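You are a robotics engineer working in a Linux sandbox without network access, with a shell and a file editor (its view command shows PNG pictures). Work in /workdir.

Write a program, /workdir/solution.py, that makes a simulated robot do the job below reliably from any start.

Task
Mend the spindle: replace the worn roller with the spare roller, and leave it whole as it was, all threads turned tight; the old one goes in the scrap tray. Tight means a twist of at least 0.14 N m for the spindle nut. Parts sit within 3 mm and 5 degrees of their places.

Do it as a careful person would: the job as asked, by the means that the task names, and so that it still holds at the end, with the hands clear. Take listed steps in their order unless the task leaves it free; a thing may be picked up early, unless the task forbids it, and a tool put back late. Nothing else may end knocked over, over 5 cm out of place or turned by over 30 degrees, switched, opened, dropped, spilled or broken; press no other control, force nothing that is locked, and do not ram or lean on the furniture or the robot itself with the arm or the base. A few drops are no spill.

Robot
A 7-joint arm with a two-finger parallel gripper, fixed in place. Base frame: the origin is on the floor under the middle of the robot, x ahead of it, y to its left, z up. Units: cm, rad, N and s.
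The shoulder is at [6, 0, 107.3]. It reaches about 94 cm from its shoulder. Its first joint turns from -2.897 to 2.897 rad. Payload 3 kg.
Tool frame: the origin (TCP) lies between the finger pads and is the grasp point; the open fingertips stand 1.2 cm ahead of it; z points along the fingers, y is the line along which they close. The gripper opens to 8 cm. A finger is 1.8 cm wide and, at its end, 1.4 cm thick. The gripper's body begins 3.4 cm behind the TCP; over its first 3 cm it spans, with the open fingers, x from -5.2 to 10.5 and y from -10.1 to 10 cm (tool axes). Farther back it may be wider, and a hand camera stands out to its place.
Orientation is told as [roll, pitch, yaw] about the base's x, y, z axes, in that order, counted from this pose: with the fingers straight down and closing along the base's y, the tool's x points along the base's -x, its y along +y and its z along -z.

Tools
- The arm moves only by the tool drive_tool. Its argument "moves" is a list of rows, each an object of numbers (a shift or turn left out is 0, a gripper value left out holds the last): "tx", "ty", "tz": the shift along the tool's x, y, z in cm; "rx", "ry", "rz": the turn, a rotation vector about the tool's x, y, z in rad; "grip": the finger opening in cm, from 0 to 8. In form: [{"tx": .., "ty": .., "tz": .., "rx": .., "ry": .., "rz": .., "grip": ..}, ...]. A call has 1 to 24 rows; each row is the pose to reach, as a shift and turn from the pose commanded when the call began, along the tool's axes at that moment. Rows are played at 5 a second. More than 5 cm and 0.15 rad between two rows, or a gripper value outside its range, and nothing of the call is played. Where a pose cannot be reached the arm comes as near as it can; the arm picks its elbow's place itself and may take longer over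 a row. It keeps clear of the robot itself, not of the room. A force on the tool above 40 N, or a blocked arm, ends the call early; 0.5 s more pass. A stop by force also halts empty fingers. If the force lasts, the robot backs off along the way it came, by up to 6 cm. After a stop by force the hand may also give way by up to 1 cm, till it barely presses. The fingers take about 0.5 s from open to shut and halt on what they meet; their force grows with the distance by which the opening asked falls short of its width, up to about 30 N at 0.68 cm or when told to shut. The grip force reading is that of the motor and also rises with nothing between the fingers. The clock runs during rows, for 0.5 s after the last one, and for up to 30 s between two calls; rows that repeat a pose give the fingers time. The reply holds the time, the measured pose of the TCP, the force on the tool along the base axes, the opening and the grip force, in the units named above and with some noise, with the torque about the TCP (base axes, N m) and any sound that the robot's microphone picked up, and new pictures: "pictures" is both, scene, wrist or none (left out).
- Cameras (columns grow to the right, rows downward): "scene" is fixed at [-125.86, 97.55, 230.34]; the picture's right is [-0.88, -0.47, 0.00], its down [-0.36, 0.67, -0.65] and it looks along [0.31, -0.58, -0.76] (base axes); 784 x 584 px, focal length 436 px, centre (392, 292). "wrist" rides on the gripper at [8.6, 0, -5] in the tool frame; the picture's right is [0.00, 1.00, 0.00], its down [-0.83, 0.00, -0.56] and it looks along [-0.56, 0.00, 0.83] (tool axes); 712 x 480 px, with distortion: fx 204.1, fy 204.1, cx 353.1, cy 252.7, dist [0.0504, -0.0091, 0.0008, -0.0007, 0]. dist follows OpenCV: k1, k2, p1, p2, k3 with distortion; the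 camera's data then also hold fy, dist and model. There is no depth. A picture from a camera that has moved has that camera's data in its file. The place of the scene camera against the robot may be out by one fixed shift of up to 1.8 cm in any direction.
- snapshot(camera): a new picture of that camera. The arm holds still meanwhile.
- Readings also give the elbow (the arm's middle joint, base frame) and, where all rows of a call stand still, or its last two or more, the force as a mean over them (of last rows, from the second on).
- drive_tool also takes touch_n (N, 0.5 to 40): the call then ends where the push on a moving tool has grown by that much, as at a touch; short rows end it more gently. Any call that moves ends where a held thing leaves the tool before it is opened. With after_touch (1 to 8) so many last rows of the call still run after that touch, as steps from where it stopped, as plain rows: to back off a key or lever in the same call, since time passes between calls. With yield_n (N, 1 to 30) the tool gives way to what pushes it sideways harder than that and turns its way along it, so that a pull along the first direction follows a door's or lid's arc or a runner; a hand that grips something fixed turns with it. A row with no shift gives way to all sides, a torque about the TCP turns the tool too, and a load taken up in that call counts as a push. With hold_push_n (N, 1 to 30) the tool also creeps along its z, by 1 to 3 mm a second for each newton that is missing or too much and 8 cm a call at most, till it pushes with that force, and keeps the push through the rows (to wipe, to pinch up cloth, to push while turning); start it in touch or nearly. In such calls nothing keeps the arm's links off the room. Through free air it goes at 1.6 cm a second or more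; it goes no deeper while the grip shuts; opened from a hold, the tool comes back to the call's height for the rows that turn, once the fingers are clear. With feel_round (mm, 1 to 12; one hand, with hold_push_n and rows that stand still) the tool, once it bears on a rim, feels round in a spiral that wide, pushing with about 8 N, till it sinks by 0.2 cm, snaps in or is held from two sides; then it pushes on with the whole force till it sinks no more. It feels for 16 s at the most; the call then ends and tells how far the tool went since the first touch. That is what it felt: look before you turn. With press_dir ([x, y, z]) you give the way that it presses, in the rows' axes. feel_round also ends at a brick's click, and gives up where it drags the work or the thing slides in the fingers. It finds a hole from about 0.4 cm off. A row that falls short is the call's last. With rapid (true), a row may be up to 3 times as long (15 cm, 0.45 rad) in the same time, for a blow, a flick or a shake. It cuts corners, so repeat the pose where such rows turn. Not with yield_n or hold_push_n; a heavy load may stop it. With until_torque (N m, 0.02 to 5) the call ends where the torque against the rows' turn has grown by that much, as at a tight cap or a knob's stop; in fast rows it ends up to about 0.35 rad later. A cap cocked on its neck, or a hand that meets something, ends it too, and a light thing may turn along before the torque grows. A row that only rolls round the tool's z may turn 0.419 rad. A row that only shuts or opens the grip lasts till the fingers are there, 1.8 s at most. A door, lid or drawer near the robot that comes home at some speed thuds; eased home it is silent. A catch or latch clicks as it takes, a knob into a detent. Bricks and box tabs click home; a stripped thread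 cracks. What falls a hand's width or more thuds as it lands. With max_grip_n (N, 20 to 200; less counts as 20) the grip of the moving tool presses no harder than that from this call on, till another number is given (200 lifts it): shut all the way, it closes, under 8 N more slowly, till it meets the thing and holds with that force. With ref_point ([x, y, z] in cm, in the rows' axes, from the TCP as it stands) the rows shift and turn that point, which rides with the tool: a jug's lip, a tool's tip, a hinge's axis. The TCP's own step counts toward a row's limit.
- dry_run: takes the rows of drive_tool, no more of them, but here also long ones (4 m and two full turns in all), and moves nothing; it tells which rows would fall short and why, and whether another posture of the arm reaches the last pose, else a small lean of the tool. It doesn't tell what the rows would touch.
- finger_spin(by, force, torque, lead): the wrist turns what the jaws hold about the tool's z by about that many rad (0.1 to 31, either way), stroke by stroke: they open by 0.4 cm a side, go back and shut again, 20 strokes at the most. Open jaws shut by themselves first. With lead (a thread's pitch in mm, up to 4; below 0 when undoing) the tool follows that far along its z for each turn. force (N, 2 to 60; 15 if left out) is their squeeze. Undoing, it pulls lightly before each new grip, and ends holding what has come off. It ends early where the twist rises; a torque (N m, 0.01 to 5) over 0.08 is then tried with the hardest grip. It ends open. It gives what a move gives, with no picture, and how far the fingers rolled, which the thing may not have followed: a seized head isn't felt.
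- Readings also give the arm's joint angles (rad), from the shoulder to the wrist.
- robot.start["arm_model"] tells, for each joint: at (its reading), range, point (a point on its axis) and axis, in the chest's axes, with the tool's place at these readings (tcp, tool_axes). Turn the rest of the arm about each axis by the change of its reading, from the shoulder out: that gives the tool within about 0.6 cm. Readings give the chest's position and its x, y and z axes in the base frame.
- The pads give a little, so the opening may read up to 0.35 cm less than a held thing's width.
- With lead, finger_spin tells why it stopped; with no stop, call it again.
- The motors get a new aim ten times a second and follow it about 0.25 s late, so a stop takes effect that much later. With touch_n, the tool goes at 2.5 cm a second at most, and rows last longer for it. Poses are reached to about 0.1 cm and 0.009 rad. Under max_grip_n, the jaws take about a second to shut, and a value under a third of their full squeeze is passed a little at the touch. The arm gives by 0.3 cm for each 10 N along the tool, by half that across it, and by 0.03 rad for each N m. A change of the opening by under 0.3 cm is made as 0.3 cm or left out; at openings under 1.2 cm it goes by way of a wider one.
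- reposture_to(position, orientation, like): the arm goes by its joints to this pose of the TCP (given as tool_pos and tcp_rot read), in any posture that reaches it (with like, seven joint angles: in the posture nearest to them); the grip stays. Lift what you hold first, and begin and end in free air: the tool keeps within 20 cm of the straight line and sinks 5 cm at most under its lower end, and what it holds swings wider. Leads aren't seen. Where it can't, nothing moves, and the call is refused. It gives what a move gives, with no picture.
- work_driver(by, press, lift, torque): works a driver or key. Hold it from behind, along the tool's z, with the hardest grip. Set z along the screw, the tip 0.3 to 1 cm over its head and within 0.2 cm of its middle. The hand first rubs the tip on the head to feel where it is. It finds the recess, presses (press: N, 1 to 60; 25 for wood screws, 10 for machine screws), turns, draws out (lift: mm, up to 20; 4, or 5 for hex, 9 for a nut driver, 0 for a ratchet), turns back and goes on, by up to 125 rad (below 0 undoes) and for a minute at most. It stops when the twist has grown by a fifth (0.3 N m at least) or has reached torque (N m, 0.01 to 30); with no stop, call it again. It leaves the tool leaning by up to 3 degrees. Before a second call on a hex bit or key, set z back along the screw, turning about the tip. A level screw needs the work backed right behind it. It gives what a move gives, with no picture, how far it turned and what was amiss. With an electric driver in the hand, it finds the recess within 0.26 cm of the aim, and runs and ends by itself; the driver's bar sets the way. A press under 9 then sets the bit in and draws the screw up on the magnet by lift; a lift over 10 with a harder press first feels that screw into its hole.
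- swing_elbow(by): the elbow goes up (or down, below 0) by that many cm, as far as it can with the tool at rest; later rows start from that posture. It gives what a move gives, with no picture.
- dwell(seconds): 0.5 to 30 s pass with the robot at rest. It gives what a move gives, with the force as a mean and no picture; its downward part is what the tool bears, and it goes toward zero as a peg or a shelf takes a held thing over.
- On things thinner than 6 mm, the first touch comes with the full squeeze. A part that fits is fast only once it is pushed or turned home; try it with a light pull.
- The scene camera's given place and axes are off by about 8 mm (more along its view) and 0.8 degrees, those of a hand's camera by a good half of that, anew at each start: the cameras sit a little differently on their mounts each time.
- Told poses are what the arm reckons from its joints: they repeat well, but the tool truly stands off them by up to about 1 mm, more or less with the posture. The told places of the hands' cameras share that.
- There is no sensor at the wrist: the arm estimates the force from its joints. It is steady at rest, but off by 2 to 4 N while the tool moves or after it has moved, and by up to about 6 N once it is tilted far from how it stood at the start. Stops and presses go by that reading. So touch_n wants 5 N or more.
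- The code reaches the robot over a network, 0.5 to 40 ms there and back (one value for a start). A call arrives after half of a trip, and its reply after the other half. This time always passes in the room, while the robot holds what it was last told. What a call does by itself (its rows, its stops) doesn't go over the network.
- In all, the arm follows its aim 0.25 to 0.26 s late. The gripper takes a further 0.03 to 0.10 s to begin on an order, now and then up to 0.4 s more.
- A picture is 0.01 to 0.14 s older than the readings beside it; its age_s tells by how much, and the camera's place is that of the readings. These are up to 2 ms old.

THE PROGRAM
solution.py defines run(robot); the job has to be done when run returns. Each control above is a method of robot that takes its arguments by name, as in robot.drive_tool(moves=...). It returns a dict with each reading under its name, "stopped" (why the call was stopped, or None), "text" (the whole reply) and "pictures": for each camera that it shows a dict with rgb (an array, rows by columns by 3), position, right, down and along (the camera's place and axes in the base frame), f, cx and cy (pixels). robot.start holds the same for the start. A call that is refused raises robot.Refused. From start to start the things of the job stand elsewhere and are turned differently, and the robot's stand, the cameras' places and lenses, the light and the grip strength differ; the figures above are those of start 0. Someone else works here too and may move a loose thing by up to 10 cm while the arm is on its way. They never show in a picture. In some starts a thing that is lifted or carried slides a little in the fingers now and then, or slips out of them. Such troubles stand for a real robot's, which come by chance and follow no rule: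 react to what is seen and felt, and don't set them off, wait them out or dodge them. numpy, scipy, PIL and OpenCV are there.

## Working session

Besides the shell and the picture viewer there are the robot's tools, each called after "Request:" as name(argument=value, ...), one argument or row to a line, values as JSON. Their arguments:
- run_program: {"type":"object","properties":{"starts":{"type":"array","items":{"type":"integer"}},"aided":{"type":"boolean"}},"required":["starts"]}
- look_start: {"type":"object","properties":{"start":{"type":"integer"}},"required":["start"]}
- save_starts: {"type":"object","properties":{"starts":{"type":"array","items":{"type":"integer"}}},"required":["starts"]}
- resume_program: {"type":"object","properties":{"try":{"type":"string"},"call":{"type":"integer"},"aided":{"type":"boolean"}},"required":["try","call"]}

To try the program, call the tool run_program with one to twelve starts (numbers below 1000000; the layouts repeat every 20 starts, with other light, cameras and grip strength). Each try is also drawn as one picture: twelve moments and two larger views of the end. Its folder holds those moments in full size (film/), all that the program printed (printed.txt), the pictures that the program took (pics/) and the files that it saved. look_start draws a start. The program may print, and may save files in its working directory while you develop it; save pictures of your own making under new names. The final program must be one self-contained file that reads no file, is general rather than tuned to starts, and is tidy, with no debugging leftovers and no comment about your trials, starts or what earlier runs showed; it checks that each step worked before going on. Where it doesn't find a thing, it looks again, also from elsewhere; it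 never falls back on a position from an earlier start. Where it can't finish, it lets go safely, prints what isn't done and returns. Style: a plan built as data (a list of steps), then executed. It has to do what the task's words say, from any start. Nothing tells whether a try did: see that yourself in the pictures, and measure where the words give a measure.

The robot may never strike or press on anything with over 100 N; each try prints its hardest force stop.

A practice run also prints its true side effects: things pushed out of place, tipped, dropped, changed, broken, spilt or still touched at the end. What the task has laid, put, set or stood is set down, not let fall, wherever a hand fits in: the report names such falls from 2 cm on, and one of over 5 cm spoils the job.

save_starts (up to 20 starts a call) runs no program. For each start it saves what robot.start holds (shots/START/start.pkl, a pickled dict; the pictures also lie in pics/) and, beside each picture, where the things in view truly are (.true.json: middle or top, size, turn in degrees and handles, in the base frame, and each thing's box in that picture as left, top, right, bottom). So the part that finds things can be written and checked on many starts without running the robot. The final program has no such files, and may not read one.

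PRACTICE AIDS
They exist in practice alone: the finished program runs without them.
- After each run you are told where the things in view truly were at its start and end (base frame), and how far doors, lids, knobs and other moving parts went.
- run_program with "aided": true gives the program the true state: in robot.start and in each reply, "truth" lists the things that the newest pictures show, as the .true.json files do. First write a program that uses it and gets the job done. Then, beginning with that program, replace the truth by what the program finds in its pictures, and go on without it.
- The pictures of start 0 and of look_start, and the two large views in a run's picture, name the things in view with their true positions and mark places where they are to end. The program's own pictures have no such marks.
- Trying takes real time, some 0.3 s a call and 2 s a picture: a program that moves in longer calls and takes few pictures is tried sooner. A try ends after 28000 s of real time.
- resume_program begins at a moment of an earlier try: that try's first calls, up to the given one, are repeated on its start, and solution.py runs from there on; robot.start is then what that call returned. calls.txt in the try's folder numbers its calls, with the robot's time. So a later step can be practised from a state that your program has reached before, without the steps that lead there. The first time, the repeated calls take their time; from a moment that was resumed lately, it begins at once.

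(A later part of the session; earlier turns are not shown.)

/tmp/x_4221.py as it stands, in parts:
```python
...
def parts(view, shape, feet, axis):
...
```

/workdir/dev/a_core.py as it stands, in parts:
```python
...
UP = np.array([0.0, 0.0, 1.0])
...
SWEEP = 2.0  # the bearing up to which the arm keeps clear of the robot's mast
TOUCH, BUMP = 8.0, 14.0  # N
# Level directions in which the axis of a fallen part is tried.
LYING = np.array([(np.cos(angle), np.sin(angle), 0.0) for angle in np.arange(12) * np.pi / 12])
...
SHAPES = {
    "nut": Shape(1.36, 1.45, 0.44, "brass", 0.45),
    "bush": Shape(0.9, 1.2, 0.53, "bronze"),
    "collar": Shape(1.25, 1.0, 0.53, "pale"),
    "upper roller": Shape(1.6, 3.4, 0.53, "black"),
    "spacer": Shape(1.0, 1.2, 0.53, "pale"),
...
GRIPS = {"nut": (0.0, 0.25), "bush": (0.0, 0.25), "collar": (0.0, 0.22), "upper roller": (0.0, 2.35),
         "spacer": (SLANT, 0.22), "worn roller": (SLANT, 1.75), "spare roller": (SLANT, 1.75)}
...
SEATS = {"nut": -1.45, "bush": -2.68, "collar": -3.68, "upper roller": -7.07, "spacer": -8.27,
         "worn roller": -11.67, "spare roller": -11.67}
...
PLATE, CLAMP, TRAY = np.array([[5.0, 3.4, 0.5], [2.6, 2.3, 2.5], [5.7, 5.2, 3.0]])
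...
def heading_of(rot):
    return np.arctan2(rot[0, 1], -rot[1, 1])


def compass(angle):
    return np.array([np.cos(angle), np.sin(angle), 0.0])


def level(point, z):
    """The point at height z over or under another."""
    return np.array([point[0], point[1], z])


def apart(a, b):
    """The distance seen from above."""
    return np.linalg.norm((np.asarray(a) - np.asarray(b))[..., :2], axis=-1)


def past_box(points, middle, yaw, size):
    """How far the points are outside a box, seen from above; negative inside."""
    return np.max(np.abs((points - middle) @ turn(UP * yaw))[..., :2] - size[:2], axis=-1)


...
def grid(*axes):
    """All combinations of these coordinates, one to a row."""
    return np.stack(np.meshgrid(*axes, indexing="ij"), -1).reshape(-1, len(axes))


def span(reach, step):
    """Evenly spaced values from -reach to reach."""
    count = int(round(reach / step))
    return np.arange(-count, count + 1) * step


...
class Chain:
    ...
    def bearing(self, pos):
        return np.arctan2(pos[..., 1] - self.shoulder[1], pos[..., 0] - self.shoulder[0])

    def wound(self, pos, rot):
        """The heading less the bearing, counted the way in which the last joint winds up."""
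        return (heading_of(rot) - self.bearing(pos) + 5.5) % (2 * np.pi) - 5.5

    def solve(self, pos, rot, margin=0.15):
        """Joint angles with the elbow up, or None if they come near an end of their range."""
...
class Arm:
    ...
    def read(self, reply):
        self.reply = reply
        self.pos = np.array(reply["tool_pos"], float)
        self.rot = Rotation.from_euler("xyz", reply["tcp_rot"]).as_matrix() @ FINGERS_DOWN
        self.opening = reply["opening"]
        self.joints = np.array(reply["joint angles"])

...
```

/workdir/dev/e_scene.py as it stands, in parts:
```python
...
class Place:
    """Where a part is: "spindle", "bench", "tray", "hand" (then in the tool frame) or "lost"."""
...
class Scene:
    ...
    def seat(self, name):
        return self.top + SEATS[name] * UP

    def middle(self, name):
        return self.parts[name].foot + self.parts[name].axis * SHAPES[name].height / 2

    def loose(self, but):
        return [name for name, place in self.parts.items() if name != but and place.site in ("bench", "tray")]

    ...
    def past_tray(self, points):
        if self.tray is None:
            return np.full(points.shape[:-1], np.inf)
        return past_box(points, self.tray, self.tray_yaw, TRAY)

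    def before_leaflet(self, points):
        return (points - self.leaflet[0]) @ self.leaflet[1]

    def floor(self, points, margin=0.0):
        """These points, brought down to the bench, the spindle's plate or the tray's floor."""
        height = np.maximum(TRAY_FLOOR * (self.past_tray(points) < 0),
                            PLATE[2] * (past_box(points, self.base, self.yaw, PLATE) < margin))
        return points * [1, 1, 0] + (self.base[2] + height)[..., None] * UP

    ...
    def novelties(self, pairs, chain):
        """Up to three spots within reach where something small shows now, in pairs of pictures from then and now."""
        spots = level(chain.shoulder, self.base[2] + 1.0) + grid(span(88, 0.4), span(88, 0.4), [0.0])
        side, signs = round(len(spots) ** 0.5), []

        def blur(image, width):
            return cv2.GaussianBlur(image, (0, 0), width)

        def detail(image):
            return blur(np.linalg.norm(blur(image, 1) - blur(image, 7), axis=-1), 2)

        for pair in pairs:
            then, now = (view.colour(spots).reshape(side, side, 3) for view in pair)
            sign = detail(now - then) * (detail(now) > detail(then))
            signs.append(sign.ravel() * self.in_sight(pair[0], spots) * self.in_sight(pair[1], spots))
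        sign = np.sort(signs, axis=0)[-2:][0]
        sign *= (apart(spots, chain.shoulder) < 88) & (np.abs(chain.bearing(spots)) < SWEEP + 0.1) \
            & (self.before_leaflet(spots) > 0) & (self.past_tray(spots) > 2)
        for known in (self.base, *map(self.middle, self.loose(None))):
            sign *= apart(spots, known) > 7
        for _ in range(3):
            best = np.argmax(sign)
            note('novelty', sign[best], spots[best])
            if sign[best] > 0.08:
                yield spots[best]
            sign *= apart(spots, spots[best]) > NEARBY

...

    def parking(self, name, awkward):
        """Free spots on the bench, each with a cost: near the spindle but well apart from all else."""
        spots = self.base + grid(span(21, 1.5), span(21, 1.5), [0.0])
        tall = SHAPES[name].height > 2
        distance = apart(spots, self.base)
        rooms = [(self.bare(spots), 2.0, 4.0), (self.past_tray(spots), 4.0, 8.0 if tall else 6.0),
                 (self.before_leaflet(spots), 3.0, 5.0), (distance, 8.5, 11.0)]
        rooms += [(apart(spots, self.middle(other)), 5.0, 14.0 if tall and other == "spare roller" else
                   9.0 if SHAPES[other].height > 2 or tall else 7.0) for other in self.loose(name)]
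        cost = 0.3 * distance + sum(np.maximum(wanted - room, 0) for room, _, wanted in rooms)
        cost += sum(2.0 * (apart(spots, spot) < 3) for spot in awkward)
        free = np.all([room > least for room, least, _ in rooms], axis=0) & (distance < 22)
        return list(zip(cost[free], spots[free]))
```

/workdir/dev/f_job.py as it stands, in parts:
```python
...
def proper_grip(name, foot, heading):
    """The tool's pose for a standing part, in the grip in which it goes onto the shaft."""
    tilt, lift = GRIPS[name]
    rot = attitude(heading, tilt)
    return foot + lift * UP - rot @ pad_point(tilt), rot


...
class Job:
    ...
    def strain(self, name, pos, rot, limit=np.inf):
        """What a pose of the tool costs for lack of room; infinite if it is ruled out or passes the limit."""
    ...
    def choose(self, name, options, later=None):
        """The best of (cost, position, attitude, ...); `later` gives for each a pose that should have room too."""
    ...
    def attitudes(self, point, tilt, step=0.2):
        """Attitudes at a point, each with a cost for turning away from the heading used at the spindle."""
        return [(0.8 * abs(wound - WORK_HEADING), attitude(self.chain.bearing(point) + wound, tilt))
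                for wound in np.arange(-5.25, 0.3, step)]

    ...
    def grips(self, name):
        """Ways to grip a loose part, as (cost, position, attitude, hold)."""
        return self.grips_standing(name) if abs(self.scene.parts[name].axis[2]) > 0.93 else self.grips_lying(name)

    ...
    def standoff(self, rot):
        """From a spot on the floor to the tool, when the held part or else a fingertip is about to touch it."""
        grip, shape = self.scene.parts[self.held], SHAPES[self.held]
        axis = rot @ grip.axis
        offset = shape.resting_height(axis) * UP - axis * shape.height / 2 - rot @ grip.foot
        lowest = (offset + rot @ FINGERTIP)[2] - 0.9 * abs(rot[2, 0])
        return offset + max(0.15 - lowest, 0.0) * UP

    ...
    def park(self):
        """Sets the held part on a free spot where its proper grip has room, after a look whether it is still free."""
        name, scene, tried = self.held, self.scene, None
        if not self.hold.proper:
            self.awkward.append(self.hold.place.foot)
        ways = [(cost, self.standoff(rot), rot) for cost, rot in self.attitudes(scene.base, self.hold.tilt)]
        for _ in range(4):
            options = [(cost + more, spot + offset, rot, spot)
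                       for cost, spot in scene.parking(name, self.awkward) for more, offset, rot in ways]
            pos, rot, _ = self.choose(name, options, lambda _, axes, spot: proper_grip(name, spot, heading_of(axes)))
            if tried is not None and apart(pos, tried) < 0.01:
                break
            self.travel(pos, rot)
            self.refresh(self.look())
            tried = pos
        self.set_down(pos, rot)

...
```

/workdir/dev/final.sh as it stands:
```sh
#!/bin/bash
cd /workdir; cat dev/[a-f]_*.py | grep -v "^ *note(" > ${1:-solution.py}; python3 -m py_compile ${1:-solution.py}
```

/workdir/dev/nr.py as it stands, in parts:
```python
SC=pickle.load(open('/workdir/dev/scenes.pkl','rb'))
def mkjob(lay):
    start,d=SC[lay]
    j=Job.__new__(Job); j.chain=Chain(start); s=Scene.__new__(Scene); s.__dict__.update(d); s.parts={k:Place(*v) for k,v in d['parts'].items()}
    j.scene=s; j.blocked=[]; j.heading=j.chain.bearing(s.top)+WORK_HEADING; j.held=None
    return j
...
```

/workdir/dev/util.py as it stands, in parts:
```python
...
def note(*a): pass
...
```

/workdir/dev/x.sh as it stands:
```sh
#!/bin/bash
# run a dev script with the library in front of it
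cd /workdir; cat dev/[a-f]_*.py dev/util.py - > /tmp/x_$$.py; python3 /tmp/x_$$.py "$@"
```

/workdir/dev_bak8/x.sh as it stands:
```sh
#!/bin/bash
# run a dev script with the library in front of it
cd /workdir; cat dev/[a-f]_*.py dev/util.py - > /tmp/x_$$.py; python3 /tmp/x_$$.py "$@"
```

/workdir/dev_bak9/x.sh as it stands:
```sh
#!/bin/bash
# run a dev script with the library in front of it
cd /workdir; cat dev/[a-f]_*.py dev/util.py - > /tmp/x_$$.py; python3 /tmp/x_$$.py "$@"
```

```bash
cd /workdir; cat /tmp/park2.py; echo ------; cat /tmp/mk.py; echo -----; cat dev/util.py | head -40
```

```text
import copy
done=pickle.load(open('/tmp/scenes.pkl','rb'))
W=[float(x) for x in sys.argv[1:]]
for w in W:
  E=[];S=[];N=[]
  for l in sorted(done):
    sc,start=copy.deepcopy(done[l])
    j=Job.__new__(Job); j.chain=Chain(start); j.scene=sc; j.blocked=[]; j.awkward=[]; j.heading=j.chain.bearing(sc.top)+WORK_HEADING
    n=sc.leaflet[1]*[1,1,0]; n/=np.linalg.norm(n)
    true=max((compass(sc.yaw+k*np.pi/2) for k in range(4)),key=lambda v:v@n)
    out=[]
    for name in ('nut','bush','collar','upper roller','spacer'):
        pos,rot=proper_grip(name,sc.parts[name].foot,j.heading)
        j.held=name; sc.parts[name]=Place('hand',(sc.parts[name].foot-pos)@rot,UP@rot)
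        ways=[(c,j.standoff(r),r) for c,r in j.attitudes(sc.base,GRIPS[name][0])]
        options=[(c+m+w*max((spot-sc.base)@n-5,0),spot+o,r,spot) for c,spot in sc.parking(name,[]) for m,o,r in ways]
        pos,rot,spot=j.choose(name,options,lambda _,axes,spot:proper_grip(name,spot,heading_of(axes)))
        near=min(apart(spot,sc.middle(o)) for o in sc.loose(name))
        S.append(j.strain(name,pos,rot)); E.append(19-(spot-sc.base)@true); N.append(near)
        sc.parts[name]=Place('bench',spot,UP); out.append(f'{E[-1]:.0f}/{S[-1]:.1f}')
    print(l,out,end=' | ' if l%2==0 else '\n')
  E=np.array(E); r=np.array([9,9,14,15,18,21,35,48,35]); 
  print('w',w,'edge mean',E.mean(),'<9:',(E<9).mean(),'risk',np.mean([np.arccos(np.minimum(e/r,1)).sum()/np.pi/110 for e in E]),'strain',np.mean(S),np.max(S),'near',np.mean(N),np.min(N))
------
import re
out={}
for d in sorted(glob.glob('runs/04[124]_*'))+sorted(glob.glob('runs/03[5-9]_*')):
    lay=int(d.split('start')[1])%20
    if lay in out: continue
    try: L=load(d)
    except Exception as e: continue
    log=L['log']
    es=[e for e in log if e['parts'] and e['parts']['worn roller'][0]=='tray' and e['parts']['spare roller'][0]=='bench' and all(e['parts'][n][0]=='bench' for n in ('nut','bush','collar','upper roller','spacer'))]
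    if not es: continue
    s=fullscene(log,es[0])
    out[lay]=(L['start'],s.__dict__|{'parts':{k:(v.site,v.foot,v.axis) for k,v in s.parts.items()}})
    print(lay,d,flush=True)
pickle.dump(out,open('/workdir/dev/scenes.pkl','wb')); print(sorted(out))
-----
import pickle,glob,sys,json,time
np.set_printoptions(suppress=True,precision=3,linewidth=200)
def mkview(e,mount=np.zeros(6)):
    p=dict(e['pic']); p['rgb']=cv2.imdecode(p['rgb'],-1); a,b=told_pose(p); v=View(p,mount,e.get('tool') or ((e['pos']-a)@b,b.T@e['rot']),e['opening'],e.get('held') and (e['parts'][e['held']][1]+e['parts'][e['held']][2]*SHAPES[e['held']].height/2,1.35*SHAPES[e['held']].radius)); v.rgb=p['rgb']; return v
def load(d): return pickle.load(open(d+'/log.pkl','rb'))
def crop(v,P,half=40,size=160,pts=None,text=None):
    c=v.project(np.array(P)); s=size/(2*half)
    M=np.array([[s,0,size/2-s*c[0]],[0,s,size/2-s*c[1]]])
    im=cv2.warpAffine(v.rgb[:,:,::-1].astype(np.uint8),M,(size,size),flags=cv2.INTER_CUBIC)
    if pts is not None:
        for q in (v.project(pts).reshape(-1,2)-c)*s+size/2:
            x,y=np.round(q).astype(int)
            if 0<=x<size and 0<=y<size: im[y,x]=(0,255,0)
    if text: cv2.putText(im,text,(2,11),0,0.38,(0,255,255),1)
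    return im
def sheet(ims,cols,path='/tmp/m.png'):
    ims=list(ims)
    while len(ims)%cols: ims.append(np.zeros_like(ims[0]))
    cv2.imwrite(path,np.vstack([np.hstack(ims[i:i+cols]) for i in range(0,len(ims),cols)]))
def note(*a): pass
NAMES={'nut':'spindle nut','bush':'bronze bush','collar':'steel collar','upper roller':'rubber roller','spacer':'nylon spacer','worn roller':'worn roller','spare roller':'spare roller'}
def true_of(e,name,near):
    c=[t for t in e['truth'] or [] if t['name']==NAMES[name] and 'centre' in t]
    return min(c,key=lambda t:np.linalg.norm(np.array(t['centre'])-near)) if c else None
def overlay(v,shape,foot,axis,half=50,size=260,text=None):
    P=outline(v,shape,foot[None],axis)[0][0]; h=v.hidden(P); c=foot+axis*shape.height*0.6
    im=crop(v,c,half,size,None,text); s=size/(2*half)
    for q,hh in zip((v.project(P)-v.project(c))*s+size/2,h):
        cv2.circle(im,tuple(np.round(q).astype(int).tolist()),1,(0,0,255) if hh else (0,255,0),-1)
    return im
def mkscene(e):
    s=Scene.__new__(Scene); s.top=e['top']; s.base=s.top+BENCH*UP; s.tray,s.tray_yaw=e['tray']; s.leaflet=e['leaflet']
    s.parts={k:Place(*v) for k,v in e['parts'].items()}; return s

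def fullscene(log,e):
    vs=[mkview(x,e['mount']) for x in log if x['parts'] is None]
    s=Scene(vs,e['top'],np.arctan2(e['top'][1],e['top'][0]-6)); s.tray,s.tray_yaw=e['tray']
    s.parts={k:Place(*v) for k,v in e['parts'].items()}; return s
```

```bash
cd /workdir; cat > /tmp/park3.py <<'EOF'
def simulate(l,extra):
    j=mkjob(l); sc=j.scene; j.awkward=[]
    for n in SEATS:
        if n!='spare roller': sc.parts[n]=Place('spindle',sc.seat(n),UP)
    res=[]
    for name in ('nut','bush','collar','upper roller','spacer'):
        pos,rot=proper_grip(name,sc.parts[name].foot,j.heading)
        j.held=name; sc.parts[name]=Place('hand',(sc.parts[name].foot-pos)@rot,UP@rot)
        ways=[(c,j.standoff(r),r) for c,r in j.attitudes(sc.base,GRIPS[name][0])]
        options=[(c+m+extra(j,spot),spot+o,r,spot) for c,spot in sc.parking(name,[]) for m,o,r in ways]
        pos,rot,spot=j.choose(name,options,lambda _,axes,spot:proper_grip(name,spot,heading_of(axes)))
        near=min(apart(spot,sc.middle(o)) for o in sc.loose(name))
        res.append((name,spot,j.strain(name,pos,rot),near,apart(spot,j.chain.shoulder)))
        sc.parts[name]=Place('bench',spot,UP,heading_of(rot))
    j.held=None
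    return j,res
if __name__=='__main__' and len(sys.argv)==1:
  for l in sorted(SC):
    j,res=simulate(l,lambda j,s:0)
    print(l,'spindle %.0f spare %.0f dz %.0f'%(apart(j.scene.base,j.chain.shoulder),apart(j.scene.middle('spare roller'),j.chain.shoulder),j.chain.shoulder[2]-j.scene.base[2]),' '.join('%s %.0f/%.1f/%.0f'%(r[0][:3],r[4],r[2],r[3]) for r in res))
EOF
cat dev/nr.py /tmp/park3.py | dev/x.sh
```

```text
0 spindle 51 spare 53 dz 33 nut 58/0.3/9 bus 63/0.1/27 col 41/3.5/14 upp 37/3.4/10 spa 45/0.0/10
1 spindle 57 spare 47 dz 33 nut 56/0.7/16 bus 60/0.0/8 col 56/0.9/26 upp 48/1.7/12 spa 49/0.0/8
2 spindle 70 spare 76 dz 33 nut 77/0.0/23 bus 61/0.0/15 col 70/0.0/8 upp 62/0.0/9 spa 68/0.0/7
3 spindle 68 spare 65 dz 33 nut 56/0.5/15 bus 76/0.0/11 col 61/0.0/12 upp 65/0.0/8 spa 56/0.0/8
4 spindle 72 spare 79 dz 33 nut 70/0.0/17 bus 60/0.0/12 col 61/0.0/8 upp 57/0.0/9 spa 59/0.0/9
5 spindle 70 spare 67 dz 33 nut 59/0.0/18 bus 60/0.0/9 col 61/0.0/9 upp 67/0.0/10 spa 53/0.0/8
6 spindle 72 spare 72 dz 33 nut 60/0.0/16 bus 60/0.0/8 col 58/0.1/8 upp 65/0.0/9 spa 63/0.0/8
7 spindle 77 spare 68 dz 33 nut 74/0.0/10 bus 66/0.0/8 col 61/0.0/9 upp 62/0.0/10 spa 84/0.0/12
8 spindle 72 spare 61 dz 33 nut 70/0.0/14 bus 60/0.0/12 col 61/0.0/8 upp 58/0.0/10 spa 79/0.5/12
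9 spindle 72 spare 71 dz 33 nut 71/0.0/23 bus 63/0.1/9 col 76/0.0/9 upp 64/0.0/9 spa 69/0.0/8
10 spindle 64 spare 63 dz 33 nut 59/0.1/9 bus 53/1.2/14 col 54/1.0/7 upp 55/0.3/11 spa 47/0.0/8
11 spindle 61 spare 74 dz 33 nut 58/0.1/24 bus 63/0.0/8 col 49/1.9/15 upp 54/0.5/12 spa 51/0.0/8
12 spindle 64 spare 57 dz 33 nut 64/0.0/28 bus 73/0.0/9 col 54/1.0/12 upp 55/0.3/9 spa 51/0.0/8
13 spindle 74 spare 57 dz 33 nut 64/0.0/13 bus 69/0.0/13 col 70/0.1/9 upp 65/0.0/9 spa 77/0.0/8
14 spindle 66 spare 52 dz 33 nut 63/0.2/21 bus 56/0.6/9 col 68/0.0/8 upp 57/0.1/9 spa 50/0.0/8
15 spindle 69 spare 76 dz 33 nut 67/0.0/14 bus 57/0.3/13 col 59/0.0/8 upp 56/0.2/9 spa 79/0.4/14
16 spindle 77 spare 66 dz 33 nut 64/0.0/15 bus 74/0.0/9 col 76/0.0/7 upp 65/0.0/10 spa 60/0.6/8
17 spindle 74 spare 57 dz 33 nut 71/0.0/15 bus 63/0.0/10 col 63/0.0/8 upp 68/0.0/10 spa 82/0.2/13
18 spindle 68 spare 72 dz 33 nut 70/0.0/20 bus 59/0.2/12 col 62/0.0/8 upp 78/0.1/8 spa 51/0.0/8
19 spindle 66 spare 66 dz 33 nut 59/0.0/10 bus 54/0.9/9 col 53/1.1/9 upp 56/0.2/8 spa 51/0.0/8
```

```bash
cd /workdir; cat > /tmp/reach.py <<'EOF'
j=mkjob(7); sc=j.scene
print(j.chain.low,j.chain.high,j.chain.shoulder)
sc.leaflet=(np.array([200.,-200,0]),np.array([-.7,.7,0])); sc.edge_distance=sc.edge_distance*0+10
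b=j.chain.bearing(sc.base)-0.35
for name in ('spacer','nut','spare roller'):
  for r in range(78,98,2):
    sc.parts[name]=Place('bench',level(j.chain.shoulder+r*compass(b),sc.base[2]),UP)
    try:
        pos,rot,hold=j.choose(name,j.grips(name)); q=j.chain.solve(pos,rot)
        print(name,r,'tilt %.2f proper %s wound %.2f strain %.1f'%(hold.tilt,hold.proper,j.chain.wound(pos,rot),j.strain(name,pos,rot)),q)
    except NoRoom: print(name,r,'none')
  sc.parts[name]=Place('lost',sc.base,UP)
EOF
cat dev/nr.py /tmp/reach.py | dev/x.sh
```

```text
[-2.862 -1.728 -2.862  0.105 -2.862 -0.576 -3.648] [2.862 1.728 2.862 3.037 2.862 3.124 2.077] [  5.98   0.   107.3 ]
spacer 78 tilt 0.79 proper True wound -1.05 strain 0.0 [-1.154  1.114  0.     1.231 -1.13   0.796 -1.154]
spacer 80 tilt 0.79 proper True wound -1.05 strain 0.0 [-1.153  1.19   0.     1.095 -1.079  0.823 -1.227]
spacer 82 tilt 0.79 proper True wound -0.95 strain 0.0 [-1.17   1.239  0.     1.017 -1.087  0.758 -1.323]
spacer 84 tilt 0.79 proper True wound -0.65 strain 0.0 [-1.231  1.254  0.     1.018 -1.177  0.499 -1.497]
spacer 86 tilt 0.79 proper True wound -0.55 strain 0.7 [-1.247  1.342  0.     0.881 -1.085  0.438 -1.682]
spacer 88 tilt 0.79 proper True wound -0.35 strain 3.4 [-1.273  1.468  0.     0.706 -0.85   0.313 -2.076]
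spacer 90 none
spacer 92 none
spacer 94 none
spacer 96 none
nut 78 tilt 0.00 proper True wound -1.05 strain 0.4 [-1.257  1.226  0.     0.923 -0.     0.993 -2.092]
nut 80 tilt 0.40 proper False wound -1.05 strain 0.0 [-1.208  1.206  0.     1.013 -0.504  0.8   -1.71 ]
nut 82 tilt 0.79 proper False wound -0.95 strain 0.0 [-1.17   1.238  0.     1.018 -1.087  0.758 -1.323]
nut 84 tilt 0.87 proper False wound -0.75 strain 0.0 [-1.2    1.269  0.     0.992 -1.287  0.612 -1.32 ]
nut 86 tilt 0.87 proper False wound -0.65 strain 0.7 [-1.221  1.349  0.     0.863 -1.246  0.536 -1.459]
nut 88 tilt 0.87 proper False wound -0.35 strain 3.2 [-1.286  1.461  0.     0.717 -1.123  0.27  -1.822]
nut 90 none
nut 92 none
nut 94 none
nut 96 none
spare roller 78 tilt 0.79 proper True wound -1.05 strain 0.0 [-1.153  1.078  0.     1.258 -1.122  0.8   -1.166]
spare roller 80 tilt 0.79 proper True wound -1.05 strain 0.0 [-1.152  1.152  0.     1.126 -1.073  0.827 -1.236]
spare roller 82 tilt 0.79 proper True wound -0.95 strain 0.0 [-1.169  1.2    0.     1.05  -1.081  0.761 -1.33 ]
spare roller 84 tilt 0.79 proper True wound -0.75 strain 0.0 [-1.208  1.232  0.     1.013 -1.121  0.597 -1.471]
spare roller 86 tilt 0.79 proper True wound -0.55 strain 0.5 [-1.247  1.296  0.     0.927 -1.085  0.438 -1.682]
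spare roller 88 tilt 0.79 proper True wound -0.45 strain 1.8 [-1.257  1.411  0.     0.749 -0.919  0.396 -1.932]
spare roller 90 none
spare roller 92 none
spare roller 94 none
spare roller 96 none
```

```bash
cd /workdir; cat > /tmp/park4.py <<'EOF'
thr,w,we=map(float,sys.argv[1:4])
def extra(j,spot):
    n=j.scene.leaflet[1]*[1,1,0]; n=n/np.linalg.norm(n)
    return w*max(apart(spot,j.chain.shoulder)-thr,0)+we*max((spot-j.scene.base)@n-5,0)
bad=[];tot=0;S=[];N=[];R=[];E=[];improper=0
for l in sorted(SC):
    j,res=simulate(l,extra); s=j.scene
    n=s.leaflet[1]*[1,1,0]; true=max((compass(s.yaw+k*np.pi/2) for k in range(4)),key=lambda v:v@n)
    S+=[r[2] for r in res]; N+=[r[3] for r in res]; R+=[r[4] for r in res]; E+=[19-(r[1]-s.base)@true for r in res]
    s.parts['spare roller']=Place('spindle',s.seat('spare roller'),UP)
    s.parts['worn roller']=Place('tray',s.floor(s.tray),UP)
    for name in ('spacer','upper roller','collar','bush','nut'):
        home=s.parts[name].foot; sh=SHAPES[name]
        for a in np.arange(10)*np.pi/5+l:
            p=home+9*compass(a); r=sh.radius+1
            if past_box(p,s.base,s.yaw,PLATE)<r or s.past_tray(p)<r or s.before_leaflet(p)<r or (p-s.base)@true>17: continue
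            if any(apart(p,s.middle(o))<SHAPES[o].radius+r for o in s.loose(name)): continue
            s.parts[name]=Place('bench',p,UP); tot+=1
            try: improper+=not j.choose(name,j.grips(name))[2].proper
            except NoRoom: bad.append((l,name[:3],round(float(apart(p,j.chain.shoulder))),round(float(apart(p,s.base)))))
        s.parts[name]=Place('spindle',s.seat(name),UP)
E=np.array(E); r=np.array([9,9,14,15,18,21,35,48,35])
print(sys.argv[1:],'bad',len(bad),'of',tot,'improper',improper,bad,'\n strain %.2f/%.1f near %.1f/%.1f reach max %.0f edge %.1f risk %.4f'%(np.mean(S),np.max(S),np.mean(N),np.min(N),np.max(R),E.mean(),np.mean([np.arccos(np.minimum(e/r,1)).sum()/np.pi/110 for e in E])))
EOF
(time (cat dev/nr.py /tmp/park3.py /tmp/park4.py | dev/x.sh 74 0 0) ) 2>&1 | grep -v "^$\|user\|sys" & (cat dev/nr.py /tmp/park3.py /tmp/park4.py | dev/x.sh 74 1 0); wait
```

```text
['74', '1', '0'] bad 1 of 529 improper 74 [(13, 'bus', 78, 8)] 
 strain 0.23/3.5 near 11.0/6.0 reach max 74 edge 10.9 risk 0.0234
Still running in the background as job /tmp/bash_jobs.1000/88ebd6461c11 (pid 16142).
```

```bash
cat /tmp/bash_jobs.1000/88ebd6461c11/stdout
```

```text
['74', '1', '0'] bad 1 of 529 improper 74 [(13, 'bus', 78, 8)] 
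 strain 0.23/3.5 near 11.0/6.0 reach max 74 edge 10.9 risk 0.0234
```

```bash
cd /workdir; kill -- -$(cat /tmp/bash_jobs.1000/88ebd6461c11/pid) 2>/dev/null; cat /tmp/bash_jobs.1000/88ebd6461c11/stdout; cp solution.py final_047.py; rm -rf dev_bak10; cp -r dev dev_bak10
python3 - <<'EOF'
import re
def sub(path,a,b):
    s=open(path).read(); assert s.count(a)==1,(path,a,s.count(a)); open(path,'w').write(s.replace(a,b))
sub('dev/a_core.py',"TOUCH, BUMP = 8.0, 14.0  # N\n","REACH = 88  # how far from the shoulder, seen from above, the hand can grip a thing on the bench\nTOUCH, BUMP = 8.0, 14.0  # N\n")
sub('dev/e_scene.py',"grid(span(88, 0.4), span(88, 0.4), [0.0])","grid(span(REACH, 0.4), span(REACH, 0.4), [0.0])")
sub('dev/e_scene.py',"chain.shoulder) < 88)","chain.shoulder) < REACH)")
sub('dev/e_scene.py','''    def parking(self, name, awkward):
        """Free spots on the bench, each with a cost: near the spindle but well apart from all else."""
''','''    def parking(self, name, awkward, shoulder):
        """Free spots on the bench, each with a cost: near the spindle, well within reach, apart from all else."""
''')
sub('dev/e_scene.py',"(self.before_leaflet(spots), 3.0, 5.0), (distance, 8.5, 11.0)]","(self.before_leaflet(spots), 3.0, 5.0), (distance, 8.5, 11.0),\n                 (REACH - apart(spots, shoulder), 0.0, 14.0)]")
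sub('dev/f_job.py',"""            options = [(cost + more, spot + offset, rot, spot)
                       for cost, spot in scene.parking(name, self.awkward) for more, offset, rot in ways]
""","""            spots = scene.parking(name, self.awkward, self.chain.shoulder)
            options = [(cost + more, spot + offset, rot, spot) for cost, spot in spots for more, offset, rot in ways]
""")
EOF
dev/final.sh; diff final_047.py solution.py; awk 'length>120' solution.py | wc -l; grep -n "\bREACH\b" solution.py
sed -i 's/sc.parking(name,\[\])/sc.parking(name,[],j.chain.shoulder)/' /tmp/park3.py; export OMP_NUM_THREADS=1; time (cat dev/nr.py /tmp/park3.py | timeout 100 dev/x.sh)
```

```text
['74', '1', '0'] bad 1 of 529 improper 74 [(13, 'bus', 78, 8)] 
 strain 0.23/3.5 near 11.0/6.0 reach max 74 edge 10.9 risk 0.0234
['74', '0', '0'] bad 12 of 545 improper 84 [(2, 'nut', 82, 12), (7, 'spa', 91, 30), (7, 'spa', 93, 27), (7, 'spa', 91, 22), (13, 'bus', 78, 8), (15, 'spa', 87, 22), (15, 'spa', 88, 20), (15, 'spa', 86, 17), (15, 'spa', 82, 12), (15, 'spa', 76, 7), (17, 'spa', 90, 28), (17, 'spa', 91, 25)] 
 strain 0.24/3.5 near 11.2/6.7 reach max 84 edge 11.9 risk 0.0222
real	10m15.710s
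24a25
> REACH = 88  # how far from the shoulder, seen from above, the hand can grip a thing on the bench
812c813
<         spots = level(chain.shoulder, self.base[2] + 1.0) + grid(span(88, 0.4), span(88, 0.4), [0.0])
---
>         spots = level(chain.shoulder, self.base[2] + 1.0) + grid(span(REACH, 0.4), span(REACH, 0.4), [0.0])
826c827
<         sign *= (apart(spots, chain.shoulder) < 88) & (np.abs(chain.bearing(spots)) < SWEEP + 0.1) \
---
>         sign *= (apart(spots, chain.shoulder) < REACH) & (np.abs(chain.bearing(spots)) < SWEEP + 0.1) \
883,884c884,885
<     def parking(self, name, awkward):
<         """Free spots on the bench, each with a cost: near the spindle but well apart from all else."""
---
>     def parking(self, name, awkward, shoulder):
>         """Free spots on the bench, each with a cost: near the spindle, well within reach, apart from all else."""
889c890,891
<                  (self.before_leaflet(spots), 3.0, 5.0), (distance, 8.5, 11.0)]
---
>                  (self.before_leaflet(spots), 3.0, 5.0), (distance, 8.5, 11.0),
>                  (REACH - apart(spots, shoulder), 0.0, 14.0)]
1406,1407c1408,1409
<             options = [(cost + more, spot + offset, rot, spot)
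<                        for cost, spot in scene.parking(name, self.awkward) for more, offset, rot in ways]
---
>             spots = scene.parking(name, self.awkward, self.chain.shoulder)
>             options = [(cost + more, spot + offset, rot, spot) for cost, spot in spots for more, offset, rot in ways]
0
25:REACH = 88  # how far from the shoulder, seen from above, the hand can grip a thing on the bench
813:        spots = level(chain.shoulder, self.base[2] + 1.0) + grid(span(REACH, 0.4), span(REACH, 0.4), [0.0])
827:        sign *= (apart(spots, chain.shoulder) < REACH) & (np.abs(chain.bearing(spots)) < SWEEP + 0.1) \
891:                 (REACH - apart(spots, shoulder), 0.0, 14.0)]
real	1m40.004s
user	0m0.010s
sys	0m0.003s
```

```bash
pkill -f /tmp/x_ ; cd /workdir; python3 -c "import solution; print(len(solution.PLAN))"; grep -c "note(" solution.py
```

```text
17
0
```

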